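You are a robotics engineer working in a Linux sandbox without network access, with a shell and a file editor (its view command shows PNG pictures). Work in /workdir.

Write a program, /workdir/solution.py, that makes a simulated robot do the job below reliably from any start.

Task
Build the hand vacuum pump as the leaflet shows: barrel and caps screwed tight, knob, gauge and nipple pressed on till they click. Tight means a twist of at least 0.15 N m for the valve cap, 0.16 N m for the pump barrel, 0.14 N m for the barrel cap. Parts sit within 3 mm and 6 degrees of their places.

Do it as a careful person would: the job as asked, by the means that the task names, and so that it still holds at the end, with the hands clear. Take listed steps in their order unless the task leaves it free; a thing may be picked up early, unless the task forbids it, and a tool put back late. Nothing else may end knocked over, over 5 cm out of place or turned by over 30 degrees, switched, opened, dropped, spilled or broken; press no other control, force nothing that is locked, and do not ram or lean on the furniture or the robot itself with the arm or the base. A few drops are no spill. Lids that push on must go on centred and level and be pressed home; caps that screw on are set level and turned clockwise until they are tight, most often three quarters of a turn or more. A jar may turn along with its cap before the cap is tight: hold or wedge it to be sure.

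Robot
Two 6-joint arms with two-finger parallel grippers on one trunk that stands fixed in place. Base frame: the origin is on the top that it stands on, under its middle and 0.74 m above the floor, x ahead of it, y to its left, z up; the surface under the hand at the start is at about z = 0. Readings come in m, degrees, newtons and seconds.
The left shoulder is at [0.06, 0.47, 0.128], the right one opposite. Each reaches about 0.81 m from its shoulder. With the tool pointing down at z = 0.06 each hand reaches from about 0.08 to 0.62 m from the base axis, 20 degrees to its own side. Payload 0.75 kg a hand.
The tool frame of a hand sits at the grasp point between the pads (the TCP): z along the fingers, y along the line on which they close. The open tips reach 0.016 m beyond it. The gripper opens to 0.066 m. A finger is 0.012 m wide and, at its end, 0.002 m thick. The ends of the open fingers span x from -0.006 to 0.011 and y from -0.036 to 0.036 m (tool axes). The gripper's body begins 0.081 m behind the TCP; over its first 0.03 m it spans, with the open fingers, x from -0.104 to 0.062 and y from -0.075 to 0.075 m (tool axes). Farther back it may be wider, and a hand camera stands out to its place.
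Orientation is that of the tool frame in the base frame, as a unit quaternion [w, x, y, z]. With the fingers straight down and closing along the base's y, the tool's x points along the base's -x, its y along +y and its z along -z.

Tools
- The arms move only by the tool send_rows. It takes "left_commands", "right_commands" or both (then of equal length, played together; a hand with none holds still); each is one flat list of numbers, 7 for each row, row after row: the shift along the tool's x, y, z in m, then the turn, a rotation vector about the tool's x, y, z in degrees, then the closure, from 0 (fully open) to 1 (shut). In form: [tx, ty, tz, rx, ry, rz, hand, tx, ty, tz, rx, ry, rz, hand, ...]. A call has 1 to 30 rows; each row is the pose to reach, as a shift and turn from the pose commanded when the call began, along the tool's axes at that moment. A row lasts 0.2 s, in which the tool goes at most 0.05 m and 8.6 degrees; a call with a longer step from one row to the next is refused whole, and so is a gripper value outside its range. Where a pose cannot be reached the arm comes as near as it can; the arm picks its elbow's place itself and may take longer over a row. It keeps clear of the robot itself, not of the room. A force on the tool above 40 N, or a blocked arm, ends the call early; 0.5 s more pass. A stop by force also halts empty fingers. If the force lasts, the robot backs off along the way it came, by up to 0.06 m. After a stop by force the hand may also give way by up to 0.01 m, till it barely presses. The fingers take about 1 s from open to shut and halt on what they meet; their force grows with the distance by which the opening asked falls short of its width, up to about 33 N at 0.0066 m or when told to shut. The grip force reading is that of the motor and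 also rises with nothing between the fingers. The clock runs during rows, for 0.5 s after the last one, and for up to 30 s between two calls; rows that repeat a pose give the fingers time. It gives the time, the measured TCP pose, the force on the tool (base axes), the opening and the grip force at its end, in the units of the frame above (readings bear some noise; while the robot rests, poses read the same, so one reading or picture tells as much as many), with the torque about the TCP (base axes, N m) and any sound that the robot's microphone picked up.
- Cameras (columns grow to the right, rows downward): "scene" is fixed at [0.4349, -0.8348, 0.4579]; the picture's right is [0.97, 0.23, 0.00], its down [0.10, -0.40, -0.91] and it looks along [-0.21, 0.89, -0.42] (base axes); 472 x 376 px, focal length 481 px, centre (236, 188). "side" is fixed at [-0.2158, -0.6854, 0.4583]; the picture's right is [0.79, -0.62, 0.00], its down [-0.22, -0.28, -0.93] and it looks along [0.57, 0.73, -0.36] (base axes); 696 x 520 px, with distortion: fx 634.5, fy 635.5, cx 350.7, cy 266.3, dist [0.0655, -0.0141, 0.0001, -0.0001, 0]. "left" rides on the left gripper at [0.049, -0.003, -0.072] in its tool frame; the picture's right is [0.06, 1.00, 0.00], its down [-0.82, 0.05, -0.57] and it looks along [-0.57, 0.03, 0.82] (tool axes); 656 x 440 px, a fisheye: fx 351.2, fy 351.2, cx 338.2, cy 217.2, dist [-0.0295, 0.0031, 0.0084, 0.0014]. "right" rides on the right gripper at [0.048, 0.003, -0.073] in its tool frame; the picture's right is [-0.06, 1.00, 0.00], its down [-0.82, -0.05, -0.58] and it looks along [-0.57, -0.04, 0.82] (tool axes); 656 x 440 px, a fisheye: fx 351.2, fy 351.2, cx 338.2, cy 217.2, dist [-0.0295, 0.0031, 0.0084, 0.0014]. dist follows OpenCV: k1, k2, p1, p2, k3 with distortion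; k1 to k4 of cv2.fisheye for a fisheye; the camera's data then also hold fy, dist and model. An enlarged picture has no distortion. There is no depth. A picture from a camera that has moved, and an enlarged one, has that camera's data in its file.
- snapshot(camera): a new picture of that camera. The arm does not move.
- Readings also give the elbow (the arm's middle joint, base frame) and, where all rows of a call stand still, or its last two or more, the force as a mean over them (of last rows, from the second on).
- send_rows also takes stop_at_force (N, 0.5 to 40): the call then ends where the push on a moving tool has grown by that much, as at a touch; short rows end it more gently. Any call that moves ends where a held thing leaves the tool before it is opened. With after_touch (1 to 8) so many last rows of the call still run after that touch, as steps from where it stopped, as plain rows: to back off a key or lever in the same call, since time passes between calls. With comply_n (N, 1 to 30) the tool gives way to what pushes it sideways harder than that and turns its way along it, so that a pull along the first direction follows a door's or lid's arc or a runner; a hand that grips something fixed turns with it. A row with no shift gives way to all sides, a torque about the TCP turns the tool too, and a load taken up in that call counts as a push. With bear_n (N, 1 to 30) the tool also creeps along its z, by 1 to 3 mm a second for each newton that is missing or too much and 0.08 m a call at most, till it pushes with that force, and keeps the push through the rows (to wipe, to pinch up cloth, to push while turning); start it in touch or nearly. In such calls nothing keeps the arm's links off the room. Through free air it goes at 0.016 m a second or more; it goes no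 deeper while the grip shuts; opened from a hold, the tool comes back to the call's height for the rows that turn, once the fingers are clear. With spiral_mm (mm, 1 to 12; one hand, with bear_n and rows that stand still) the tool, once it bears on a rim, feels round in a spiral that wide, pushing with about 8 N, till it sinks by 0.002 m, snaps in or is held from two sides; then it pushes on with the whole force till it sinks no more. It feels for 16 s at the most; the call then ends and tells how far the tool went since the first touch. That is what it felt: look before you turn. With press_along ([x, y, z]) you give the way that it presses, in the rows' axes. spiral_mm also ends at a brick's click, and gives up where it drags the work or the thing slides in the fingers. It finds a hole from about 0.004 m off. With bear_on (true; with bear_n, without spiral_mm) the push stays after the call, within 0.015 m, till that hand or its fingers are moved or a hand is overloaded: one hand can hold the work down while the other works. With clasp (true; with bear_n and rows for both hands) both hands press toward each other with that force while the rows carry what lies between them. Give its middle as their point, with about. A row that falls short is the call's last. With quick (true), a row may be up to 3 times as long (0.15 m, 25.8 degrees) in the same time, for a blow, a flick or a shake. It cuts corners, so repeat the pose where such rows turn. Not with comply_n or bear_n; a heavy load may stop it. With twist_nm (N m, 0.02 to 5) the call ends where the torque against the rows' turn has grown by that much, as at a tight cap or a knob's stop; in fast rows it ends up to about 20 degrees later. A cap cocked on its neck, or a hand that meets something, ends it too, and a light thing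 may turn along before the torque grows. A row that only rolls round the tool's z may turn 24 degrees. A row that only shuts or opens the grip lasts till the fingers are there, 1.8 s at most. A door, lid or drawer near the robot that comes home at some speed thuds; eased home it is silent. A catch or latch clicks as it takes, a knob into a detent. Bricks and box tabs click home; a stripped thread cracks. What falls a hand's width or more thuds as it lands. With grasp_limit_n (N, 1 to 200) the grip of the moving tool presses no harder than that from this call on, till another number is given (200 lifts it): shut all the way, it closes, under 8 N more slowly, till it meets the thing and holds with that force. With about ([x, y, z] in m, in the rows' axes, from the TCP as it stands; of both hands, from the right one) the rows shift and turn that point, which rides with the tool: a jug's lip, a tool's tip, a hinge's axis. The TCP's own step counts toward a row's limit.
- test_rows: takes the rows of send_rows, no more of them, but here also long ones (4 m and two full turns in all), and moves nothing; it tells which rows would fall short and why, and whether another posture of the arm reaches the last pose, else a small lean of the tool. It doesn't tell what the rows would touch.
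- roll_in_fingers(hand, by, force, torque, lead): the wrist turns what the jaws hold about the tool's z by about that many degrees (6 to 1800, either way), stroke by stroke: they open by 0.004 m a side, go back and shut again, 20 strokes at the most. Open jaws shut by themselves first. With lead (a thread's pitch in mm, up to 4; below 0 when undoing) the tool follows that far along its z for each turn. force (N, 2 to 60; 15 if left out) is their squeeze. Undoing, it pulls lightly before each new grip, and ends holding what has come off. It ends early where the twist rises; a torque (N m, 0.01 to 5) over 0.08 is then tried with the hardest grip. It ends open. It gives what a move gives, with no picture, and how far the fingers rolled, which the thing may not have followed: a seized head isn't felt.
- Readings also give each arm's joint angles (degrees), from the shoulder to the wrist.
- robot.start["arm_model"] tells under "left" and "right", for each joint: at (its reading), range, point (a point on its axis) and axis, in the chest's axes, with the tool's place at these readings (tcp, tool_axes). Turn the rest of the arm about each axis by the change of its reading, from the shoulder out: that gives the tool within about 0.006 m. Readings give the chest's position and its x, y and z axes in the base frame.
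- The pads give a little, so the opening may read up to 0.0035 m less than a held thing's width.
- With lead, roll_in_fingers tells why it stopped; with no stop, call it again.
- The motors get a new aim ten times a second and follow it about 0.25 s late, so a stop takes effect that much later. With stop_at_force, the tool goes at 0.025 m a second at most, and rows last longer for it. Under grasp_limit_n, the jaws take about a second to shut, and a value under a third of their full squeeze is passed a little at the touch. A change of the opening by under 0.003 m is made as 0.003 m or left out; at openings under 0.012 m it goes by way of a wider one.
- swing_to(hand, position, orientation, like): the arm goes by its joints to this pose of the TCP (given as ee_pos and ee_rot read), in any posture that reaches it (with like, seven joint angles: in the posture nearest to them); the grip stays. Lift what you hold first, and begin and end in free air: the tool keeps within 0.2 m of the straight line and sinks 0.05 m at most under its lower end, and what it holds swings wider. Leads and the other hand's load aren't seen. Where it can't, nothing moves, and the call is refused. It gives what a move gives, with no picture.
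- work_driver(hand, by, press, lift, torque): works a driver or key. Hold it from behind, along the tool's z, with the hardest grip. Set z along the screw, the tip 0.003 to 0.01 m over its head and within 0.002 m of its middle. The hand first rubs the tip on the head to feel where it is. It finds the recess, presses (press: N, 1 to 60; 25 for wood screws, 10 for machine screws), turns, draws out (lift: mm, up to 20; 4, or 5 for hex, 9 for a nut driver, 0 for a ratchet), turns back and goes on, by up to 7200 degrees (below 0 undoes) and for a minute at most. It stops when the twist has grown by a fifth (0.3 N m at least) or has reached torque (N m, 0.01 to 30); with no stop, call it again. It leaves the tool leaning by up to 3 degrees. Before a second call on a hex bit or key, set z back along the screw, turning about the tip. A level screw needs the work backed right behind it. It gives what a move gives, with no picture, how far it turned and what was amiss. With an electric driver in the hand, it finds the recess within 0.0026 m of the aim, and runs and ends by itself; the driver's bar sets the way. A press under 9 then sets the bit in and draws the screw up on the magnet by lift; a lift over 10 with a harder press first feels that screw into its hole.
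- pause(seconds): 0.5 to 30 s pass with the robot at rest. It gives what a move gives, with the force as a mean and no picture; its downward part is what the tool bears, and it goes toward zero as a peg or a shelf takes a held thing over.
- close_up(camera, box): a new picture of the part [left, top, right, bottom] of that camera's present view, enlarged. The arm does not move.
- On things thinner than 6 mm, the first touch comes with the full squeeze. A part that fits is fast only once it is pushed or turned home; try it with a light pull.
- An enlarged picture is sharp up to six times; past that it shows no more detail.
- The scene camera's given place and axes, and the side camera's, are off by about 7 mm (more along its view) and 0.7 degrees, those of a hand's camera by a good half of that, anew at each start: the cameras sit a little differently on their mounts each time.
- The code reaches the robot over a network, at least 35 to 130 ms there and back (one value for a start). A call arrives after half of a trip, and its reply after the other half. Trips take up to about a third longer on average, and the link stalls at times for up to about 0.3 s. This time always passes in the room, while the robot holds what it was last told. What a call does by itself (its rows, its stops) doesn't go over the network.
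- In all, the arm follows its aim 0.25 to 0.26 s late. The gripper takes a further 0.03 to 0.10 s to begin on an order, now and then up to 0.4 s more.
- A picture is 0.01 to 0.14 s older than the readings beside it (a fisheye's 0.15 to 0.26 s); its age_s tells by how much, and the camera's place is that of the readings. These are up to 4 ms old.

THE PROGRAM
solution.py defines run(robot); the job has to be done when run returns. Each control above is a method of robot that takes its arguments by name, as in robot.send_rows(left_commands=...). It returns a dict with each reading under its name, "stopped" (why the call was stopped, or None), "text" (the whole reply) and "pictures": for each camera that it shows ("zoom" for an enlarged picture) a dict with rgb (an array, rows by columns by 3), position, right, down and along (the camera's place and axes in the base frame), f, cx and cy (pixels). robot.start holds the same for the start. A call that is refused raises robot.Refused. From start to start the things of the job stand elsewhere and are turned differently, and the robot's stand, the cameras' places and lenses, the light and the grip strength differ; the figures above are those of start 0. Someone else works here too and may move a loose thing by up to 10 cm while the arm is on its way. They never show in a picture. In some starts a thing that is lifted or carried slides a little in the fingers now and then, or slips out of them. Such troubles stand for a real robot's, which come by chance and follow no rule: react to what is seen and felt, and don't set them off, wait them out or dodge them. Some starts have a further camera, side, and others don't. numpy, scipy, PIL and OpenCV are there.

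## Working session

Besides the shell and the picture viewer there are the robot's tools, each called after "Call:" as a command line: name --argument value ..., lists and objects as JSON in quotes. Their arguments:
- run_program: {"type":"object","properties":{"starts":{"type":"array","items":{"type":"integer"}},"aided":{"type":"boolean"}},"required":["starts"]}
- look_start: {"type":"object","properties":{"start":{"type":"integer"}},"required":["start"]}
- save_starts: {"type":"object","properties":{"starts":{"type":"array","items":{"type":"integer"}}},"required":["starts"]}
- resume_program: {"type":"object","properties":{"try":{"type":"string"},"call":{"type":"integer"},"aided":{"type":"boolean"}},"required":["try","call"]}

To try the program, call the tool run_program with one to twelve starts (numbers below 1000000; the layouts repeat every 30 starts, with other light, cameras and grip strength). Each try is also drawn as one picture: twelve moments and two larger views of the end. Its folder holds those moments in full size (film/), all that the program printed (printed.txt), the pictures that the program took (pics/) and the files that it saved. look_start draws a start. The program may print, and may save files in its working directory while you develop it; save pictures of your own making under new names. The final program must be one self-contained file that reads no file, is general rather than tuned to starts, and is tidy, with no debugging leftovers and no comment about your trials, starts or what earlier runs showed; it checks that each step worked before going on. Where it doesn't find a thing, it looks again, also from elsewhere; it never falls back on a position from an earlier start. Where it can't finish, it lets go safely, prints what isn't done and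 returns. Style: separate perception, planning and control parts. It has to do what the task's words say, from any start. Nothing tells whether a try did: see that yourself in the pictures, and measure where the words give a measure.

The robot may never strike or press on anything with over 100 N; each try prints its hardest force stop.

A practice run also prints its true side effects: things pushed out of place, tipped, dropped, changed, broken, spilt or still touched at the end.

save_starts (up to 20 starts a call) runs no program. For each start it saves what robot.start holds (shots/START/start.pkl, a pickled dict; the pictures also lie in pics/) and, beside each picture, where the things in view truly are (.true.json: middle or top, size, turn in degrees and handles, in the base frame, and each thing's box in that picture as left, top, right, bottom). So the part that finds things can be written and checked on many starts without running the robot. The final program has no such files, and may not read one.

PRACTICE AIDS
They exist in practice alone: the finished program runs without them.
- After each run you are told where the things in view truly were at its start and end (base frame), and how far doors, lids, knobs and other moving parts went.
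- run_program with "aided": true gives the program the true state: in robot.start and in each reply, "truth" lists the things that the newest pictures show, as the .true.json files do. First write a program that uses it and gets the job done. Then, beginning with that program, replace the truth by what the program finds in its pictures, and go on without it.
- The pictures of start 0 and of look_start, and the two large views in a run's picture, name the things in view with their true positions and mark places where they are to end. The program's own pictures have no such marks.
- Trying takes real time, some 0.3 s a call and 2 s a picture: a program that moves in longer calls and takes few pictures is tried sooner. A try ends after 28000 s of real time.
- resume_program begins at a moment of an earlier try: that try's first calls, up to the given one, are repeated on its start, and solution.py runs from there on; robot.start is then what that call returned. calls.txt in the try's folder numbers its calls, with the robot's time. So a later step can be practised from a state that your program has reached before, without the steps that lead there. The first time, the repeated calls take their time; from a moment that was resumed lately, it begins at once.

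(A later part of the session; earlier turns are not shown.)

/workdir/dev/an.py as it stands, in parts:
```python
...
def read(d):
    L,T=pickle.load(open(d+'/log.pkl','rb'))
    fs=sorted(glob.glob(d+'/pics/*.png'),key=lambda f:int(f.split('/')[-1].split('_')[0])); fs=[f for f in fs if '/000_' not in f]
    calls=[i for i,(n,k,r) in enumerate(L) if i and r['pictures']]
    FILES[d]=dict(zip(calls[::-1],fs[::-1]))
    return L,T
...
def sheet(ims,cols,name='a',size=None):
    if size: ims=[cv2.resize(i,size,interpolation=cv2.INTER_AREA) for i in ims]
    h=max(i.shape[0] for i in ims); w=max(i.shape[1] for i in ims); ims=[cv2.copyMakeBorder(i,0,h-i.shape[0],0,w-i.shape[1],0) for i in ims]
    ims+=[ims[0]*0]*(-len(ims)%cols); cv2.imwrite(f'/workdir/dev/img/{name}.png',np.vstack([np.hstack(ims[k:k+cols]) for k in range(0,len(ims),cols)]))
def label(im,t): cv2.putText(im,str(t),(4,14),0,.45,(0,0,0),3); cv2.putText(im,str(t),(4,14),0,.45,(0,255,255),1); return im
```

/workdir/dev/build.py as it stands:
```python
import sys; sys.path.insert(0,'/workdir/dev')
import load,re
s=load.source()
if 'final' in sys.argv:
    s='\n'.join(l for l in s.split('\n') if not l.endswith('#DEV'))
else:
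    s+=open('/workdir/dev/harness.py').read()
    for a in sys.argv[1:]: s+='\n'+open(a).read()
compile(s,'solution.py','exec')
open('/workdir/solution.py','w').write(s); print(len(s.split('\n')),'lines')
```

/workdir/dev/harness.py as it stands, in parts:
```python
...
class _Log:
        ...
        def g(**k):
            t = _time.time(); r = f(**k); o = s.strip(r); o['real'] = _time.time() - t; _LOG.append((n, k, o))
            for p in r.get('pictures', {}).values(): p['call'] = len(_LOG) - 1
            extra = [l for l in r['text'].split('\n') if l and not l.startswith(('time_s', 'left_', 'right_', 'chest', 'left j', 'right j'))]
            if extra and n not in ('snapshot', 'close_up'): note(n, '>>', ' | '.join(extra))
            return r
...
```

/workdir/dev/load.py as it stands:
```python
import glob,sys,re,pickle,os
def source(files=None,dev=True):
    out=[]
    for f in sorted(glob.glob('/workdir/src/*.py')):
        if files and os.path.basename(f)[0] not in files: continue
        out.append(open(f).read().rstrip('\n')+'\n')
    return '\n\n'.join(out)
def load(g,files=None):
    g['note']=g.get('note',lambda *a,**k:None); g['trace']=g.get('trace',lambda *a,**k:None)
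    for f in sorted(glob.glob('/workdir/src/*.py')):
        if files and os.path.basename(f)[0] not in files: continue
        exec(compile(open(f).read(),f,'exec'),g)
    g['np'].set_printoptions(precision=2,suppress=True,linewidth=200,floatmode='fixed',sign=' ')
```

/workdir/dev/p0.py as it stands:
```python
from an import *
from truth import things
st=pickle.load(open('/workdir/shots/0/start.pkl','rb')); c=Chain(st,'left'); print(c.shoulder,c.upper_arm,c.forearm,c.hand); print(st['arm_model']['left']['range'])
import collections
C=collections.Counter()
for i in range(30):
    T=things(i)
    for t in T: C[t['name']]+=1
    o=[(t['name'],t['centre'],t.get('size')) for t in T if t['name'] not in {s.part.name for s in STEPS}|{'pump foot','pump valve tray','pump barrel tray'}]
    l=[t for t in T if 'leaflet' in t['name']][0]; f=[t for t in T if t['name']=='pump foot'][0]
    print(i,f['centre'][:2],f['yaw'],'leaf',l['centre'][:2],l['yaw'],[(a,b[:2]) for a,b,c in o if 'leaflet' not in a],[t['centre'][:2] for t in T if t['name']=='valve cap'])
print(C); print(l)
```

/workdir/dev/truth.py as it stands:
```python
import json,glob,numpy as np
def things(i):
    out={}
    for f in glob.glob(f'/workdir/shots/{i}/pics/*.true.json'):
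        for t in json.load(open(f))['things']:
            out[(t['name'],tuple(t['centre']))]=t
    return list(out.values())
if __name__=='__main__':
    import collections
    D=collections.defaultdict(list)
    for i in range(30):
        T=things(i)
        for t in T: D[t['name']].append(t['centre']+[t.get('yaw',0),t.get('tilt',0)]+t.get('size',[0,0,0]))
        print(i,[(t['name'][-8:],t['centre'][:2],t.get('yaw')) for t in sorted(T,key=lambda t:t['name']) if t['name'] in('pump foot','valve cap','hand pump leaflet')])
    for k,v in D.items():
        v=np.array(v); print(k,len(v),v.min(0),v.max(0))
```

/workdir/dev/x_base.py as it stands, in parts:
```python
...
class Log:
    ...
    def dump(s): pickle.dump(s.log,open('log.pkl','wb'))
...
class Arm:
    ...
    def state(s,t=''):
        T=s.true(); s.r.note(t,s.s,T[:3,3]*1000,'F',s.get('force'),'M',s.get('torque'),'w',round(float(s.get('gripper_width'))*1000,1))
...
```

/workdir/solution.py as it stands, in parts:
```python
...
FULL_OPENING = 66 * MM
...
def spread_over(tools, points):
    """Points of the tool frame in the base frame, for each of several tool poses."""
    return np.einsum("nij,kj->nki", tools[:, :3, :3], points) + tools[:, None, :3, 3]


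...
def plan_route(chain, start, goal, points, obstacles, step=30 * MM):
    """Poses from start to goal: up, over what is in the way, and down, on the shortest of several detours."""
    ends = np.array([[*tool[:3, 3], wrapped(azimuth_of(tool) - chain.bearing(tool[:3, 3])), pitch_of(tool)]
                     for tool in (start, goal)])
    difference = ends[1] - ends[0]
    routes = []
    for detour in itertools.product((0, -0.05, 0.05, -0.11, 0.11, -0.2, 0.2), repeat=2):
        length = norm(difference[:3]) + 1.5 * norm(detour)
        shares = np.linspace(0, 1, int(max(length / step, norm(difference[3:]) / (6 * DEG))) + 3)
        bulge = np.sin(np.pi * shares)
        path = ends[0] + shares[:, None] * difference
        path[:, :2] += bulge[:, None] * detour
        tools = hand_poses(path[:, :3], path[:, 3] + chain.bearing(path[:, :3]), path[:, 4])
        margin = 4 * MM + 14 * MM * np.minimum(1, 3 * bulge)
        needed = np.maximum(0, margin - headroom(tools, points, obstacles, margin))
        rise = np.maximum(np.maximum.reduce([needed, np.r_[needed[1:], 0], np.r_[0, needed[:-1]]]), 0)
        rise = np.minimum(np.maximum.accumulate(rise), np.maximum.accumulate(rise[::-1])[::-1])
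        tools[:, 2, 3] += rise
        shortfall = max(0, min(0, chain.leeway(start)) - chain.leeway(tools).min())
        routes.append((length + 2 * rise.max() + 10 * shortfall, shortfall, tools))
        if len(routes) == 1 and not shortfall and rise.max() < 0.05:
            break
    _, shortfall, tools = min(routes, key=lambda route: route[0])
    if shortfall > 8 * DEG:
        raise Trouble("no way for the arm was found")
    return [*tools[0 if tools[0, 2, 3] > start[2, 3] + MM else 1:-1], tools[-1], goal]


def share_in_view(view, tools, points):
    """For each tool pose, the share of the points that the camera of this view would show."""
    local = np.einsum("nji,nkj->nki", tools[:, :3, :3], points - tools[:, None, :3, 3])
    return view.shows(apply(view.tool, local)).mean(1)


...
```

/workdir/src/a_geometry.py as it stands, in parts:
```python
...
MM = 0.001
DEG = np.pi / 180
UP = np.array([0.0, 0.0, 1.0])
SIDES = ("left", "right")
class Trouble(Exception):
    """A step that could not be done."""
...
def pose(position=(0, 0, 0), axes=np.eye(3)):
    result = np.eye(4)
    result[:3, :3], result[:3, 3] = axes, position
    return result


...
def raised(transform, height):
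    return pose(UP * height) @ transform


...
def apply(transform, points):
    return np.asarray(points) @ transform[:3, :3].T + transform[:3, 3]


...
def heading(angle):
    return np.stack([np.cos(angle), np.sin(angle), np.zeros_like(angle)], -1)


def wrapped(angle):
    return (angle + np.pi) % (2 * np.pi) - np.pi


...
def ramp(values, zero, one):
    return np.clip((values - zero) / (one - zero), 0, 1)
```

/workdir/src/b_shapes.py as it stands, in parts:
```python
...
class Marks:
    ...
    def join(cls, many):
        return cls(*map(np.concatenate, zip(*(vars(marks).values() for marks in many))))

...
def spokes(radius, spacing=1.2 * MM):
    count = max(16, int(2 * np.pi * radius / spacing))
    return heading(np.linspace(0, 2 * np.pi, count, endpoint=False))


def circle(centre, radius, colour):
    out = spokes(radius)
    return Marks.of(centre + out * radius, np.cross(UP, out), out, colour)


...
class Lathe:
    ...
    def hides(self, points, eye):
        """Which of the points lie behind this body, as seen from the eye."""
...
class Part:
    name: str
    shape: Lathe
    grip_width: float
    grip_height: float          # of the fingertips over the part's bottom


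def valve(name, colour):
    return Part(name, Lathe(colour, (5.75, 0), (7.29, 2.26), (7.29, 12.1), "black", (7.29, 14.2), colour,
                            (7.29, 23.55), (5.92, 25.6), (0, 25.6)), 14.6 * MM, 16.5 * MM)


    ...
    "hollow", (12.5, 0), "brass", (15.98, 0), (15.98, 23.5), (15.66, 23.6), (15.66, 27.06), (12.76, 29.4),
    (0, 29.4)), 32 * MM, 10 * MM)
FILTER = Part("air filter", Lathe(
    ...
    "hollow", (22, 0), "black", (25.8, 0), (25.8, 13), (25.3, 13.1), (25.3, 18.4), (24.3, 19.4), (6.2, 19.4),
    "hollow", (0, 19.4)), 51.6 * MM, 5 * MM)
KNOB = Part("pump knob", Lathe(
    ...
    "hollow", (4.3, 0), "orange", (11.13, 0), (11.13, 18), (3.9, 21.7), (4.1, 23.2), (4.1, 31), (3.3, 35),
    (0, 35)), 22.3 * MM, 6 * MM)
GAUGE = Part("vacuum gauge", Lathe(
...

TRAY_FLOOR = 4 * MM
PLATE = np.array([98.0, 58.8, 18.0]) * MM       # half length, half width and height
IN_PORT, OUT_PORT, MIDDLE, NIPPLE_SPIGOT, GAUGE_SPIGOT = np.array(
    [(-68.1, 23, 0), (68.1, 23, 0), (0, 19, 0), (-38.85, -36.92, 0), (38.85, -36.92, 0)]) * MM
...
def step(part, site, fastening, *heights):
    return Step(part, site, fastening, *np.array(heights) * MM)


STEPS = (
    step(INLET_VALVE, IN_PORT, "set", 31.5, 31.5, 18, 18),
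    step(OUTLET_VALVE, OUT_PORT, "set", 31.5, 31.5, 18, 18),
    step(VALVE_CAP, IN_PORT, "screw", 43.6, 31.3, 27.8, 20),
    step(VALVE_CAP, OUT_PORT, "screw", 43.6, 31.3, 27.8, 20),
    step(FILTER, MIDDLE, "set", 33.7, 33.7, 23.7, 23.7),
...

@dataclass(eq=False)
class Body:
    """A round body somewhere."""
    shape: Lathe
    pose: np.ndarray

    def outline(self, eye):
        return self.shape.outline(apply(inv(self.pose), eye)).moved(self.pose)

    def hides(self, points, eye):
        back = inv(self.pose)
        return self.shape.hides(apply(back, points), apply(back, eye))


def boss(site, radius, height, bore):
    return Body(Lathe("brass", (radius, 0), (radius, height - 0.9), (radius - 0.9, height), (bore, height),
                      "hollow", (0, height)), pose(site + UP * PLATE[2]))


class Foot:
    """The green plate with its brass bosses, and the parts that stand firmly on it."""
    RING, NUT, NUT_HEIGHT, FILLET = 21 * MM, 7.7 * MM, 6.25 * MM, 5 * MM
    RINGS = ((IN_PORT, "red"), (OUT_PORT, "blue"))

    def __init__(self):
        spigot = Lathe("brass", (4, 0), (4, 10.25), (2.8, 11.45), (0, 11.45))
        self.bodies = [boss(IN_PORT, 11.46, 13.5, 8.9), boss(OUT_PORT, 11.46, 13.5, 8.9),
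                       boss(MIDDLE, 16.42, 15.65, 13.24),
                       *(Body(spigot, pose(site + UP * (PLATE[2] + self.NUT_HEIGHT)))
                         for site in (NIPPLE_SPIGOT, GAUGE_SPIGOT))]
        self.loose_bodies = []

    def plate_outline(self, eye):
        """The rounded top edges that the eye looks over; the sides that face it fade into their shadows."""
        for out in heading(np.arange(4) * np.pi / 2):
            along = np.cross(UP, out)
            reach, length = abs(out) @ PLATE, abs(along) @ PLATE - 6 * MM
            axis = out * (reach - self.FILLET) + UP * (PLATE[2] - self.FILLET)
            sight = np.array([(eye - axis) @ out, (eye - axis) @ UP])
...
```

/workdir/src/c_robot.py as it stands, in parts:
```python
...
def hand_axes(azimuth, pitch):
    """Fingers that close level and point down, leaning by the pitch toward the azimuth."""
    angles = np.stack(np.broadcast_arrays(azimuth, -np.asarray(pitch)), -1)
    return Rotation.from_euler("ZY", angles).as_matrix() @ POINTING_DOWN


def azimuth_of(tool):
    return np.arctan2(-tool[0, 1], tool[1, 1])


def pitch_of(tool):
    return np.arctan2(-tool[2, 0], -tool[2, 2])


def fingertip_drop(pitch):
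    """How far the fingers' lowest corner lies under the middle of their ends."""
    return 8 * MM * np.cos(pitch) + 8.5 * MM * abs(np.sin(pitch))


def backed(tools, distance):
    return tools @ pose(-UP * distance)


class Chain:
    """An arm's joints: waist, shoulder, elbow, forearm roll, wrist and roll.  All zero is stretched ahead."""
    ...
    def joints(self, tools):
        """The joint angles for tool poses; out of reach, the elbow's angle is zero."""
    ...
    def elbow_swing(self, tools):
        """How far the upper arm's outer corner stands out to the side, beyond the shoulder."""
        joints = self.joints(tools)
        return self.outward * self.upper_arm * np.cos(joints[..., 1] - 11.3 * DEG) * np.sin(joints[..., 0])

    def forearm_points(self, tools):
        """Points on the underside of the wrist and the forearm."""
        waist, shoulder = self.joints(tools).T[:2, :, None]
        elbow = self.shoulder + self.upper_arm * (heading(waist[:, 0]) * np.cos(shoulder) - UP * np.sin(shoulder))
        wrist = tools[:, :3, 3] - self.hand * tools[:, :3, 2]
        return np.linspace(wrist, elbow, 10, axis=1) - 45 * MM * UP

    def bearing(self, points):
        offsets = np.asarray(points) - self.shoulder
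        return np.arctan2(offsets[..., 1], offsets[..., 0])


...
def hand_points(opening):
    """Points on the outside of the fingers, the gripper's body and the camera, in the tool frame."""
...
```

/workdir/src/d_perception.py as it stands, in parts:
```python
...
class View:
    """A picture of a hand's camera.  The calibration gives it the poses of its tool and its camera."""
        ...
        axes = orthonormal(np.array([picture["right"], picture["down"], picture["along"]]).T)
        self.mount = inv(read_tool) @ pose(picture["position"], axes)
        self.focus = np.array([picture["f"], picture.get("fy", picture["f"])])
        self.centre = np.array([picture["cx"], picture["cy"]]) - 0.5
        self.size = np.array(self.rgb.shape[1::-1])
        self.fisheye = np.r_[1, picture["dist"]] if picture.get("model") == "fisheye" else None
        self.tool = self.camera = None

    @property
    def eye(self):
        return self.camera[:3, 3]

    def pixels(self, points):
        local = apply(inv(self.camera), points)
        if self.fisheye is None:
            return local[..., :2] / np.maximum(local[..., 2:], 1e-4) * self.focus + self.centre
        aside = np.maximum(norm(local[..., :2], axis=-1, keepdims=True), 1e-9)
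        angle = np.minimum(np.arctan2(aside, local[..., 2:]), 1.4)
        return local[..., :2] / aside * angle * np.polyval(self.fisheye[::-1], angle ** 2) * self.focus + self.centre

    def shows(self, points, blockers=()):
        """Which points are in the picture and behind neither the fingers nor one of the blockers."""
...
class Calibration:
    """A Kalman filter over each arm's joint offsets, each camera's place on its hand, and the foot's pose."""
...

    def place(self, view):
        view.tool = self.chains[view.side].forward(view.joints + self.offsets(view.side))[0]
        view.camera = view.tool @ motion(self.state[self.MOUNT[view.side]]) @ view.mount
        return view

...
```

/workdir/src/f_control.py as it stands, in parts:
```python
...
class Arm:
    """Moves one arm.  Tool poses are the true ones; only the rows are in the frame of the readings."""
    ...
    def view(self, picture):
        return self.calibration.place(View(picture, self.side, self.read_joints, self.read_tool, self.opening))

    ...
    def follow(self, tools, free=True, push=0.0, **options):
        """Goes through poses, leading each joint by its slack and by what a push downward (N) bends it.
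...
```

```bash
cd /workdir/dev; sed -i "s/l=\[t for t in T if 'leaflet' in t\['name'\]\]\[0\]/l=([t for t in T if 'leaflet' in t['name']]+[dict(centre=[],yaw=0)])[0]/" p0.py; python3 p0.py | tail -30 | cut -c1-400
```

```text
2 [0.381, -0.114] 56.0 leaf [0.627, 0.16] -90.0 [] [[0.248, 0.278], [0.358, 0.188]]
3 [0.284, 0.041] -53.0 leaf [] 0 [('dishcloth', [0.272, -0.571])] [[0.124, 0.286], [0.308, 0.338]]
4 [0.346, -0.075] 177.0 leaf [0.577, 0.26] -90.0 [] [[0.128, 0.239], [0.308, 0.288]]
5 [0.329, 0.06] 146.0 leaf [0.627, 0.36] -90.0 [] [[0.309, 0.387], [0.358, 0.388]]
6 [0.268, -0.007] 168.0 leaf [0.582, 0.233] -91.0 [] [[0.24, 0.388], [0.287, 0.275]]
7 [0.375, -0.079] -96.0 leaf [0.627, 0.21] -90.0 [] [[0.241, 0.265], [0.358, 0.238]]
8 [0.287, 0.008] -159.0 leaf [0.577, 0.26] -90.0 [] [[0.212, 0.262], [0.308, 0.288]]
9 [0.326, -0.083] 4.0 leaf [0.583, 0.271] -91.0 [] [[0.191, 0.246], [0.294, 0.275]]
10 [0.344, -0.006] -7.0 leaf [0.627, 0.31] -90.0 [] [[0.326, 0.462], [0.356, 0.309]]
11 [0.351, 0.094] -60.0 leaf [0.627, 0.36] -90.0 [] [[0.294, 0.418], [0.358, 0.388]]
12 [0.329, -0.02] -6.0 leaf [0.632, 0.267] -91.0 [] [[0.254, 0.385], [0.34, 0.274]]
13 [0.353, -0.055] -163.0 leaf [0.585, 0.237] -90.0 [] [[0.257, 0.315], [0.308, 0.288]]
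14 [0.348, 0.085] 87.0 leaf [] 0 [('dishcloth', [0.322, -0.521])] [[0.283, 0.498], [0.337, 0.362]]
15 [0.38, -0.081] -156.0 leaf [0.627, 0.21] -90.0 [] [[0.154, 0.21], [0.358, 0.238]]
16 [0.346, 0.08] -89.0 leaf [0.627, 0.36] -90.0 [] [[0.309, 0.372], [0.358, 0.388]]
17 [0.38, -0.007] 106.0 leaf [0.577, 0.26] -90.0 [] [[0.194, 0.281], [0.305, 0.287]]
18 [0.325, -0.05] 117.0 leaf [0.627, 0.21] -90.0 [] [[0.23, 0.247], [0.349, 0.243]]
19 [0.314, -0.115] -76.0 leaf [0.631, 0.158] -90.0 [] [[0.14, 0.135], [0.352, 0.182]]
20 [0.291, -0.001] 153.0 leaf [0.582, 0.27] -90.0 [] [[0.12, 0.252], [0.308, 0.288]]
21 [0.335, -0.101] 2.0 leaf [0.627, 0.16] -90.0 [] [[0.268, 0.184], [0.356, 0.184]]
22 [0.404, -0.12] -108.0 leaf [0.627, 0.16] -90.0 [] [[0.275, 0.216], [0.358, 0.188]]
23 [0.31, -0.022] -32.0 leaf [0.577, 0.26] -90.0 [] [[0.193, 0.232], [0.295, 0.289]]
24 [0.401, -0.051] -88.0 leaf [0.577, 0.26] -90.0 [] [[0.225, 0.243], [0.308, 0.288]]
25 [0.35, 0.011] 36.0 leaf [0.625, 0.331] -88.0 [] [[0.251, 0.34], [0.343, 0.303]]
26 [0.376, -0.064] -104.0 leaf [0.577, 0.21] -90.0 [] [[0.123, 0.195], [0.308, 0.238]]
27 [0.279, -0.028] -122.0 leaf [0.577, 0.26] -90.0 [] [[0.118, 0.232], [0.303, 0.292]]
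28 [0.274, -0.054] 55.0 leaf [0.579, 0.216] -89.0 [] [[0.128, 0.197], [0.294, 0.245]]
29 [0.323, -0.003] 111.0 leaf [0.581, 0.247] -91.0 [] [[0.184, 0.266], [0.297, 0.294]]
Counter({'valve cap': 60, 'pump foot': 30, 'air filter': 30, 'inlet valve': 30, 'outlet valve': 30, 'piston spring': 30, 'piston': 30, 'pump barrel': 30, 'barrel cap': 30, 'pump knob': 30, 'vacuum gauge': 30, 'hose nipple': 30, 'pump valve tray': 30, 'pump barrel tray': 30, 'hand pump leaflet': 28, 'dishcloth': 2})
{'name': 'hand pump leaflet', 'centre': [0.581, 0.247, 0.133], 'size': [0.42, 0.193, 0.265], 'yaw': -91.0, 'tilt': 0, 'foot_top_z': [0.0, 0.265], 'box': [145, 202, 566, 460]}
```

```bash
cd /workdir; python3 - <<'E'
p='src/b_shapes.py'; s=open(p).read()
s=s.replace('''    grip_height: float          # of the fingertips over the part's bottom
''','''    grip_height: float          # of the fingertips over the part's bottom

    @property
    def opening(self):
        """How wide the fingers open to pass over it."""
        return min(2 * self.shape.radius, self.grip_width + 6 * MM) + 16 * MM
''')
s=s.replace("(0, 29.4)), 32 * MM, 10 * MM)","(0, 29.4)), 32 * MM, 13 * MM)").replace("51.6 * MM, 5 * MM)","51.6 * MM, 6 * MM)").replace("22.3 * MM, 6 * MM)","22.3 * MM, 6.5 * MM)")
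s=s.replace('''        return self.shape.hides(apply(back, points), apply(back, eye))
''','''        return self.shape.hides(apply(back, points), apply(back, eye))

    def hull(self):
        """Points on the rims of the cylinder around it."""
        rim = spokes(self.shape.radius, 10 * MM) * self.shape.radius
        return apply(self.pose, np.vstack([rim, rim + UP * self.shape.height]))

    @property
    def middle(self):
        return apply(self.pose, UP * self.shape.height / 2)

    @property
    def pillar(self):
        """The upright cylinder around it, as x, y, radius and top."""
        hull = self.hull()
        return *self.middle[:2], norm((hull - self.middle)[:, :2], axis=1).max(), hull[:, 2].max()
''')
s=s.replace('''    def __init__(self):
        spigot''','''    SPREAD = np.array(list(itertools.product((-1, -0.5, 0, 0.5, 1), (-1, 0, 1), [1]))) * PLATE

    def __init__(self):
        spigot''').replace('''(OUT_PORT, "blue"))

    SPREAD''','''(OUT_PORT, "blue"))
    SPREAD''')
open(p,'w').write(s)

p='src/d_perception.py'; s=open(p).read()
s+='''

@dataclass(eq=False)
class Item(Body):
    """A loose part where it was last seen; it is lost once a look doesn't find it there."""
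    part: Part
    lost: bool = False


@dataclass
class Surroundings:
    pillars: np.ndarray         # upright cylinders to keep clear of, as rows of x, y, radius and top
    front: float                # the x from which on the leaflet's stand may rise


class Scene:
    """What is known to be on the table."""
    FIXTURES = [(-0.02, 0, 0.06, 1), *((0.06, y, radius, top) for y in (-0.47, 0.47)
                                       for radius, top in ((0.11, 0.03), (0.07, 0.2)))]

    def __init__(self, calibration):
        self.calibration, self.foot, self.items = calibration, Foot(), []
        self.front = 0.47

    def site(self, step, height):
        return self.calibration.foot @ pose(step.site + UP * height)

    def surroundings(self, without=None):
        """All that is in the way, except an item, or what stands at a step's site."""
        foot = self.calibration.foot
        pillars = self.FIXTURES + [item.pillar for item in self.items if item is not without]
        if self.calibration.knows_foot:
            pillars += [(*apply(foot, [x, y, 0])[:2], 42 * MM, PLATE[2])
                        for x in (-0.068, -0.023, 0.023, 0.068) for y in (-0.029, 0.029)]
            pillars += [Body(body.shape, foot @ body.pose).pillar for body in self.foot.bodies + self.foot.loose_bodies
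                        if not isinstance(without, Step) or norm(body.pose[:2, 3] - without.site[:2]) > MM]
        return Surroundings(np.array(pillars), self.front)
'''
s=s.replace('''    def place(self, view):''','''    @property
    def knows_foot(self):
        return self.covariance[self.FOOT, self.FOOT][0, 0] < 0.1

    def place(self, view):''')
open(p,'w').write(s)
E
cat > src/e_planning.py <<'E'
# ======================================================================================
# Planning
# ======================================================================================

TURNS = np.arange(-160, 161, 10) * DEG      # of the hand's azimuth from the arm's bearing
PITCHES = np.array([0, 8, 15, 22, 30, 38, 45, -15, -25, -35]) * DEG


def hand_poses(positions, azimuths, pitches):
    axes = hand_axes(np.ravel(azimuths), pitches)
    positions = np.reshape(positions, (-1, 3))
    poses = np.tile(np.eye(4), (max(len(axes), len(positions)), 1, 1))
    poses[:, :3, :3], poses[:, :3, 3] = axes, positions
    return poses


def grip_poses(part, bottom, azimuths, pitch):
    """Tool poses that grip an upright part whose bottom is at this point."""
    middle = bottom + UP * (part.grip_height + fingertip_drop(pitch))
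    return hand_poses(middle, azimuths, pitch) @ pose(-PAD)


def way_out(part, pitch):
    """How far the open hand backs away from a grip till its fingertips are over the part."""
    return (part.shape.height - part.grip_height) / np.cos(pitch)


def spread_over(tools, points):
    """Points of the tool frame in the base frame, for each of several tool poses."""
    return points @ np.swapaxes(tools[:, :3, :3], 1, 2) + tools[:, None, :3, 3]


def clearance(points, pillars):
    """For each set of points, its least distance from the pillars."""
    least = np.full(len(points), np.inf)
    for x, y, radius, top in pillars:
        beside = np.maximum(0, np.hypot(points[..., 0] - x, points[..., 1] - y) - radius)
        least = np.minimum(least, np.hypot(beside, np.maximum(0, points[..., 2] - top)).min(1))
    return least


def headroom(points, pillars, margins):
    """For each set of points, how far it stays above the trays' rims and the pillars that it passes within a margin."""
    room = points[..., 2].min(1) - TRAY_RIM
    for x, y, radius, top in pillars:
        over = np.hypot(points[..., 0] - x, points[..., 1] - y) < radius + margins[:, None]
        room = np.minimum(room, np.where(over, points[..., 2] - top, np.inf).min(1))
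    return room


def trespass(chain, tools, points, surroundings):
    """How far the hand or the elbow goes to where the leaflet's stand, which leans back, or a wall may be."""
    return np.maximum.reduce([(points[..., 0] - 0.7 * points[..., 2]).max(1) - surroundings.front,
                              points[..., 0].max(1) - 0.66, abs(points[..., 1]).max(1) - 0.575,
                              chain.elbow_swing(tools) - 0.06, np.zeros(len(tools))])


def strain(chain, tools, opening, surroundings):
    """A cost for each tool pose, which rises near the joints' limits and near things; infinite if it can't be taken."""
    cost, leeway = np.full(len(tools), np.inf), chain.leeway(tools)
    able = leeway > 0
    if able.any():
        tools = tools[able]
        points = spread_over(tools, hand_points(opening))
        room = np.minimum(clearance(points, surroundings.pillars),
                          clearance(chain.forearm_points(tools), surroundings.pillars + [0, 0, 0.035, 0]) + 0.01)
        cost[able] = (0.6 * ramp(leeway[able], 12 * DEG, 0) ** 2 + 3 * ramp(room, 20 * MM, 0) ** 2
                      + (trespass(chain, tools, points, surroundings) / (20 * MM)) ** 2
                      + np.where((room < 3 * MM) | (points[..., 2].min(1) < MM), np.inf, 0))
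    return cost


def share_in_view(view, tools, points):
    """For each tool pose, the share of the points that the camera of this view would show."""
    local = (points - tools[:, None, :3, 3]) @ tools[:, :3, :3]
    return view.shows(apply(view.tool, local)).mean(1)


def rate_grips(chain, part, bottom, pitch, lift, surroundings):
    """Grips on an upright part from all sides, and what it costs to come, to go and to lift the part."""
    grips = grip_poses(part, bottom, chain.bearing(bottom) + TURNS, pitch)
    away = way_out(part, pitch) + 30 * MM
    stations = grips, backed(grips, away / 2), backed(grips, away), raised(grips, lift), \
        backed(raised(grips, lift), 30 * MM)
    costs = np.max([strain(chain, tools, part.opening, surroundings) for tools in stations], axis=0)
    return grips, costs + 0.05 * TURNS ** 2


@dataclass
class Transfer:
    """One arm takes a part at one azimuth and sets it down at another, with the same pitch."""
    cost: float
    side: str
    pitch: float
    take: float
    give: float


def plan_taking(chain, item, pitch, scene):
    grips, costs = rate_grips(chain, item.part, item.pose[:3, 3], pitch, 25 * MM, scene.surroundings(item))
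    return costs.min(), azimuth_of(grips[costs.argmin()])


def plan_fitting(chain, lens, step, pitch, scene, item):
    """The best azimuth at a step's site, where the camera should see much of the foot."""
    lift = step.clear - step.rest + 8 * MM
    grips, costs = rate_grips(chain, step.part, scene.site(step, step.rest)[:3, 3], pitch, lift,
                              scene.surroundings(item, step))
    shares = share_in_view(lens, raised(grips, lift), apply(scene.calibration.foot, Foot.SPREAD))
    costs += 1.5 * (1 - shares) ** 2 + 2 * (shares < 0.15)
    return costs.min(), azimuth_of(grips[costs.argmin()])


def lean_cost(pitch):
    return (pitch / (30 * DEG)) ** 2


def plan_route(chain, start, goal, points, surroundings, step=30 * MM):
    """Poses from start to goal: up, over what is in the way, and down, on the best of several detours."""
    ends = np.array([[*tool[:3, 3], wrapped(azimuth_of(tool) - chain.bearing(tool[:3, 3])), pitch_of(tool)]
                     for tool in (start, goal)])
    difference = ends[1] - ends[0]
    routes = []
    for detour in itertools.product((0, -0.05, 0.05, -0.11, 0.11, -0.2, 0.2), repeat=2):
        length = norm(difference[:3]) + 1.5 * norm(detour)
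        shares = np.linspace(0, 1, int(max(length / step, norm(difference[3:]) / (6 * DEG))) + 3)
        bulge = np.sin(np.pi * shares)
        path = ends[0] + shares[:, None] * difference
        path[:, :2] += bulge[:, None] * detour
        tools = hand_poses(path[:, :3], path[:, 3] + chain.bearing(path[:, :3]), path[:, 4])
        margins = 3 * MM + 15 * MM * np.minimum(1, 3 * bulge)
        needed = np.maximum(0, margins - headroom(spread_over(tools, points), surroundings.pillars, margins))
        rise = np.maximum.reduce([needed, np.r_[needed[1:], 0], np.r_[0, needed[:-1]]])
        rise = np.minimum(np.maximum.accumulate(rise), np.maximum.accumulate(rise[::-1])[::-1])
        tools[:, 2, 3] += rise
        shortfall = max(0, min(0, chain.leeway(start)) - chain.leeway(tools).min())
        beyond = trespass(chain, tools, spread_over(tools, points), surroundings)
        fault = 10 * shortfall + 20 * (beyond.max() - beyond[[0, -1]].max())
        routes.append((length + 2 * rise.max() + fault, shortfall, tools))
        if len(routes) == 1 and not fault and rise.max() < 0.05:
            break
    _, shortfall, tools = min(routes, key=lambda route: route[0])
    if shortfall > 8 * DEG:
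        raise Trouble("no way for the arm was found")
    return [*tools[0 if tools[0, 2, 3] > start[2, 3] + MM else 1:-1], tools[-1], goal]


def plan_lookout(chain, lens, points, turns, pitch, heights, surroundings):
    """A pose that shows the points well, turned from the arm's bearing by one of the turns; or None."""
    middle = points.mean(0)
    way = heading(chain.bearing(middle))
    positions = np.array([middle * [1, 1, 0] + way * ahead + np.cross(UP, way) * aside + UP * height
                          for ahead in np.arange(-0.28, 0.15, 0.035) for aside in np.arange(-0.175, 0.18, 0.035)
                          for height in heights])
    tools = np.vstack([hand_poses(positions, chain.bearing(positions) + turn, pitch) for turn in turns])
    shares = share_in_view(lens, tools, points)
    tools, shares = tools[shares > 0.6], shares[shares > 0.6]
    if not len(tools):
        return None
    costs = (strain(chain, tools, FULL_OPENING, Surroundings(surroundings.pillars + [0, 0, 0.01, 0.02], surroundings.front))
             - shares + 1.5 * norm(tools[:, :3, 3] - middle, axis=1))
    return tools[costs.argmin()] if costs.min() < 0.5 else None
E
python3 - <<'E'
p='/workdir/src/b_shapes.py'; s=open(p).read()
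s=s.replace("TRAY_FLOOR = 4 * MM\n","TRAY_FLOOR, TRAY_RIM = 4 * MM, 11 * MM\n"); open(p,'w').write(s)
p='/workdir/src/d_perception.py'; s=open(p).read()
s=s.replace('''    def surroundings(self, without=None):
        """All that is in the way, except an item, or what stands at a step's site."""''','''    def surroundings(self, item=None, step=None):
        """All that is in the way, except an item and what stands at a step's site."""''')
s=s.replace("[item.pillar for item in self.items if item is not without]","[other.pillar for other in self.items if other is not item]")
s=s.replace("if not isinstance(without, Step) or norm(body.pose[:2, 3] - without.site[:2]) > MM]","if not step or norm(body.pose[:2, 3] - step.site[:2]) > MM]")
open(p,'w').write(s)
E
cat > dev/p1.py <<'E'
from an import *
from truth import things
import time
PARTS={s.part.name:s.part for s in STEPS}
def setup(i):
    st=pickle.load(open(f'/workdir/shots/{i}/start.pkl','rb')); ch={s:Chain(st,s) for s in SIDES}; cal=Calibration(ch); T=things(i)
    f=[t for t in T if t['name']=='pump foot'][0]; cal.state[24:]=[*f['centre'][:2],f['yaw']*DEG]; cal.covariance[24:,24:]*=1e-6
    sc=Scene(cal); sc.items=[Item(PARTS[t['name']].shape,pose([*t['centre'][:2],t['foot_top_z'][0]]),PARTS[t['name']]) for t in T if t['name'] in PARTS]
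    sc.front=max(i.pose[0,3] for i in sc.items)+.03
    lens={}
    for s in SIDES:
        w,x,y,z=st[s+'_ee_rot']; rt=pose(st[s+'_ee_pos'],Rotation.from_quat([x,y,z,w]).as_matrix()); lens[s]=cal.place(View(st['pictures'][s],s,ch[s].joints(rt),rt,.04))
    return ch,sc,lens
if __name__=='__main__':
  for i in map(int,sys.argv[1:]):
    ch,sc,lens=setup(i); out=[]; t=time.time()
    for st in STEPS:
        opts=[];give=[]
        for it in [x for x in sc.items if x.part is st.part]:
            for s in SIDES:
                for p in PITCHES:
                    a,ta=plan_taking(ch[s],it,p,sc); b,ga=plan_fitting(ch[s],lens[s],st,p,sc,it); opts.append((a+b+lean_cost(p),s,p,it,a,b)); give.append((b+lean_cost(p),s,p))
        o=min(opts,key=lambda o:o[0]); g=min(give,key=lambda o:o[0]); out.append('%s%3d %.1f'%(o[1][0],round(o[2]/DEG),o[0])+('(%s%d %.1f)'%(g[1][0],round(g[2]/DEG),g[0]) if o[0]>g[0]+1 else ''))
        sc.items.remove(o[3]); sc.foot.bodies.append(Body(st.part.shape,pose(st.site+UP*st.home)))
    print(i,'|'.join(out),'%.0fs'%(time.time()-t),flush=True)
E
cd dev; export OMP_NUM_THREADS=1; (python3 p1.py $(seq 0 14) > /tmp/o1 &  python3 p1.py $(seq 15 29) > /tmp/o2; wait); cat /tmp/o1 /tmp/o2
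```

```text
0 r 38 1.9(r0 0.2)|l  8 0.3|l 38 2.0(r0 0.1)|l  8 0.2|l 22 0.7|r  8 0.2|r 15 0.4|r 15 0.4|r 15 0.4|r 15 0.5|l  0 inf(r-35 3.6)|l  0 inf(l-35 4.1) 14s
1 l  8 0.3|l 30 2.0(r0 0.4)|l  8 0.3|l-35 2.0(r0 0.2)|l 22 0.7|r  0 0.2|r  0 0.2|r  0 0.2|r  0 0.2|r  0 0.1|l-35 2.8(r-25 1.6)|r-25 1.3 15s
2 r 22 0.7|l 15 0.6|l 38 1.9(r0 0.1)|l 15 0.7|r 15 0.5|r  0 0.2|r  0 0.1|r  0 0.1|r  0 0.1|r  0 0.1|l  0 inf(r-25 1.4)|r-15 3.2 15s
3 l  0 0.2|l  0 0.3|l  0 0.1|l-15 0.6|l  0 0.2|r  8 0.3|r 15 0.5|r 15 0.7|r 15 0.8|r 15 0.9|l-15 1.6|r-25 1.5 17s
4 l 30 1.8(r0 0.3)|l 15 0.6|l 30 1.9(r0 0.2)|l 15 0.6|l 22 0.8|r  0 0.1|r  0 0.1|r  0 0.1|r  0 0.1|r  0 0.1|l-25 1.8|r-25 1.3 16s
5 l  8 0.5|l  0 0.2|l  8 0.3|l  0 0.1|l  0 0.3|r  8 0.2|r 15 0.4|r 15 0.5|r 15 0.6|r 15 0.7|l-25 1.5|l 45 2.7(l-25 1.3) 17s
6 l  8 0.4|l  0 0.2|l  8 0.3|l  0 0.1|l  0 0.2|r  0 0.1|r  0 0.1|r  0 0.1|r  0 0.1|r  0 0.1|l-25 1.4|r-25 1.9 18s
7 l 15 0.5|l 38 2.5(r0 0.2)|l 15 0.3|l 38 2.8(r0 0.1)|r 22 0.9|r  0 0.2|r  0 0.2|r  0 0.2|r  8 0.3|r  8 0.3|l-25 1.6|r-25 1.4 15s
8 l  0 0.3|l  0 0.3|l  0 0.2|l  0 0.2|l  0 0.2|r  0 0.2|r  0 0.1|r  8 0.1|r  8 0.2|r  8 0.2|l-25 1.5|r-25 1.2 17s
9 l  8 0.3|l 15 0.8|l  8 0.1|l 22 0.8|l 15 0.4|r  0 0.2|r  0 0.2|r  0 0.2|r  0 0.1|r  0 0.1|l 45 3.8(r-25 1.7)|r-25 1.4 17s
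10 l  0 0.2|l  8 0.3|l  0 0.1|l  8 0.4|l  0 0.2|r  8 0.2|r 15 0.5|r 15 0.6|r 15 0.7|r 15 0.7|l-25 1.7|r-25 1.3 17s
11 l  0 0.2|l  0 0.2|l  0 0.1|l  0 0.2|l  0 0.2|l 22 0.7|r 30 1.7(l0 0.1)|r-35 1.9(l0 0.1)|r-35 1.8(l0 0.1)|l 30 1.6(l0 0.1)|l-25 1.6|r-25 1.5 15s
12 l  0 0.2|l  8 0.3|l  0 0.1|l  8 0.4|l  0 0.2|r  0 0.1|r  8 0.2|r  8 0.3|r  8 0.4|r  8 0.5|l-25 1.6|r-25 1.3 17s
13 l 22 0.9|l 15 0.6|l 22 1.0|l 15 0.6|l 15 0.7|r  0 0.1|r  0 0.1|r  0 0.1|r  0 0.1|r  0 0.1|l-25 1.6|r-25 1.1 16s
14 l  0 0.2|l  0 0.2|l  0 0.1|l  0 0.1|l  0 0.2|l 22 0.7|r 22 0.8|r-25 1.3(l0 0.1)|r-25 1.2(l0 0.1)|r-25 1.3(l0 0.1)|l  0 inf(r-25 1.7)|l 45 2.8(l-25 1.1) 15s
15 l 30 1.4(r0 0.3)|l 30 1.3(r0 0.2)|l 30 1.6(r8 0.3)|l 30 1.3(r0 0.1)|r 22 0.8|r  0 0.2|r  0 0.1|r  0 0.1|r  0 0.1|r  0 0.1|l-25 1.5|r-25 1.2 15s
16 l  0 0.2|l  0 0.4|l  0 0.1|l  0 0.3|l  0 0.3|l 22 0.7|r-25 1.3(l0 0.2)|r 30 1.6(l0 0.1)|r 30 1.7(l0 0.1)|l 30 1.6(l0 0.1)|l-25 1.7|r-25 1.4 15s
17 l 22 1.2|l  0 0.2|l 22 1.1(r0 0.1)|l  8 0.3|l  8 0.3|r  8 0.2|r  8 0.1|r  8 0.3|r 15 0.4|r 15 0.4|l  0 inf(r45 6.3)|l  0 inf(l-25 2.2) 16s
18 l-25 1.6(r0 0.2)|l  0 0.2|l 30 1.6(r0 0.1)|l  0 0.1|l 15 0.4|r  0 0.1|r  0 0.0|r  0 0.0|r  0 0.0|r  0 0.0|l-35 3.0(r-25 1.4)|l  0 inf(l-25 1.2) 17s
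19 l  8 0.3|r 30 1.3(r0 0.2)|l  8 0.1|r 45 2.5(r0 0.1)|r  8 0.4|r  0 0.2|r  0 0.2|r  0 0.2|r  0 0.2|r  0 0.2|l-25 1.5|r-25 1.5 16s
20 l 15 0.6|l  0 0.2|l 15 0.6|l-15 0.4|l  0 0.3|r  0 0.1|r  0 0.1|r  0 0.0|r  0 0.0|r  0 0.1|l-15 1.6|r-35 3.2(l-25 1.4) 18s
21 l  8 0.4|l 22 0.9|l 15 0.4|l 22 1.0|l 15 0.4|r  0 0.2|r  0 0.2|r  0 0.2|r  0 0.2|r  0 0.2|l  0 inf(r-25 1.7)|r-25 1.2 16s
22 r 22 0.9|r 30 1.6(r0 0.2)|l 30 1.2|r 45 2.7(r0 0.1)|r 15 0.5|r  0 0.2|r  0 0.2|r  0 0.2|r  0 0.2|r  0 0.2|l-25 1.7|r-25 1.3 14s
23 l  0 0.2|l 15 0.6|l  0 0.1|l 15 0.6|l  0 0.2|r  0 0.2|r  8 0.2|r  8 0.2|r  8 0.2|r  8 0.2|l-25 1.5|r-25 1.4 17s
24 l  8 0.3|l 38 2.5(r0 0.2)|l  8 0.2|l 38 2.4(r0 0.1)|l 22 0.8|r  8 0.3|r  8 0.3|r 15 0.5|r 15 0.5|r 15 0.6|l-25 1.6|r-25 1.4 14s
25 l  0 0.2|l  0 0.2|l  0 0.1|l  0 0.1|l  0 0.2|r  8 0.3|r 15 0.5|r 15 0.5|r 15 0.6|r 15 0.7|l  0 inf(r-25 1.5)|r-25 1.6 17s
26 l 15 0.5|r 38 1.9(r0 0.2)|l 15 0.4|r 30 1.2(r0 0.1)|r 22 0.8|r  0 0.2|r  0 0.2|r  8 0.2|r  8 0.2|r  8 0.2|l-25 1.7|r-25 1.3 15s
27 l  0 0.3|l 15 0.6|l  0 0.2|l 15 0.7|l  8 0.3|r  0 0.2|r  0 0.1|r  0 0.1|r  0 0.1|r  0 0.1|l-25 1.7|r-15 1.6 18s
28 l  8 0.4|l  0 0.2|l 15 0.4|l  0 0.1|l  0 0.2|r  0 0.2|r  8 0.2|r  0 0.1|r  0 0.1|r  0 0.1|l  0 inf(r-25 1.4)|r-25 1.1 18s
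29 l-15 0.9|l  0 0.2|l 15 0.8|l  0 0.3|l  0 0.2|r  0 0.1|r  0 0.1|r  8 0.1|r  8 0.1|r  8 0.1|l 45 4.7(r-15 2.7)|l  0 inf(l-25 1.3) 16s
```

```bash
cd /workdir; cat > dev/y1.py <<'E'
def run(robot):
    robot=_Log(robot)
    b=Calibration({s:Chain(robot.start,s) for s in SIDES}); A={s:Arm(robot,s,b) for s in SIDES}
    a=A['right']; S=Surroundings(np.zeros((0,4)),.6)
    A['left'].follow(plan_route(A['left'].chain,A['left'].tool,pose((.28,.42,.3),hand_axes(0,0)),hand_points(.06),S))
    for az,p in((13,0),(103,0),(193,0),(103,60)):
        a.follow(plan_route(a.chain,a.tool,pose((.33,-.2,.17),hand_axes(az*DEG,p*DEG)),hand_points(.06),S))
        r=robot.snapshot(camera='scene')['pictures']['scene']
        cam=pose(r['position'],np.array([r['right'],r['down'],r['along']]).T); q=apply(inv(cam),apply(a.tool,[0,0,-.12])); u=q[:2]/q[2]*r['f']+[r['cx'],r['cy']]
        z=robot.close_up(camera='scene',box=[int(u[0]-120),int(max(0,u[1]-120)),int(u[0]+120),int(max(0,u[1]-120)+240)])['pictures']['zoom']
        _pickle.dump((z,a.tool),open(f'hand{az}_{p}.pkl','wb'))
E
python3 dev/build.py dev/y1.py
```

```text
1262 lines
```

Call:
run_program --starts '[10]'

```text
start 10: the program ran to its end; ended at 18 s after 13 calls; force stops 0; side effects: none; picture: runs/023_start10/film.png
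truly, at the start (base frame, m): pump foot middle [0.344, -0.006, 0.018], turned -7.0 degrees; air filter middle [0.267, 0.214, 0.017], turned -91.0 degrees; inlet valve middle [0.355, 0.213, 0.017], turned -91.0 degrees; outlet valve middle [0.443, 0.212, 0.017], turned -91.0 degrees; piston spring middle [0.27, -0.182, 0.025], turned -90.0 degrees; piston middle [0.446, -0.182, 0.041], turned -90.0 degrees; valve cap middle [0.326, 0.462, 0.015], turned -173.0 degrees; valve cap middle [0.356, 0.309, 0.019], turned -91.0 degrees; pump barrel middle [0.446, -0.278, 0.049], turned -90.0 degrees; barrel cap middle [0.358, -0.278, 0.014], turned -90.0 degrees; pump knob middle [0.358, -0.182, 0.021], turned -90.0 degrees; vacuum gauge middle [0.27, -0.278, 0.019], turned -90.0 degrees; hose nipple middle [0.444, 0.308, 0.021], turned -91.0 degrees; pump barrel tray middle [0.37, -0.23, 0.006], turned -90.0 degrees; pump valve tray middle [0.368, 0.261, 0.006], turned -91.0 degrees; hand pump leaflet middle [0.627, 0.31, 0.133], turned -90.0 degrees
truly, at the end (base frame, m): pump foot middle [0.344, -0.006, 0.018], turned -7.0 degrees; air filter middle [0.267, 0.214, 0.017], turned -91.0 degrees; inlet valve middle [0.355, 0.213, 0.017], turned -91.0 degrees; outlet valve middle [0.443, 0.212, 0.017], turned -91.0 degrees; piston spring middle [0.27, -0.182, 0.025], turned -90.0 degrees; piston middle [0.446, -0.182, 0.041], turned -90.0 degrees; valve cap middle [0.326, 0.462, 0.015], turned -173.0 degrees; valve cap middle [0.356, 0.309, 0.019], turned -91.0 degrees; pump barrel middle [0.446, -0.278, 0.049], turned -90.0 degrees; barrel cap middle [0.358, -0.278, 0.014], turned -90.0 degrees; pump knob middle [0.358, -0.182, 0.021], turned -90.0 degrees; vacuum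 gauge middle [0.27, -0.278, 0.019], turned -90.0 degrees; hose nipple middle [0.444, 0.308, 0.021], turned -91.0 degrees; pump barrel tray middle [0.37, -0.23, 0.006], turned -90.0 degrees; pump valve tray middle [0.368, 0.261, 0.006], turned -91.0 degrees; dishcloth middle [0.322, -0.571, 0.018], its own corners [[0.313, -0.483, 0.003], [0.255, -0.606, 0.001], [0.365, -0.666, 0.001], [0.408, -0.457, 0.001]], 29% lying open
```

```bash
cd /workdir/dev; cat > p2.py <<'E'
from an import *
ims=[]
for f in sorted(glob.glob('/workdir/runs/023_start10/hand*.pkl')):
    z,T=pickle.load(open(f,'rb')); cam=pose(z['position'],np.array([z['right'],z['down'],z['along']]).T); q=apply(inv(cam),apply(T,hand_points(.066))); u=q[:,:2]/q[:,2:]*z['f']+[z['cx'],z['cy']]
    im=((z['rgb'][:,:,::-1]/255)**.6*255).astype(np.uint8).copy()
    for p in u: cv2.circle(im,tuple(p.astype(int).tolist()),1,(0,255,0),-1)
    ims.append(label(im,f[-14:]))
sheet(ims,2,size=(520,520))
E
python3 p2.py
```

```text
(no output)
```

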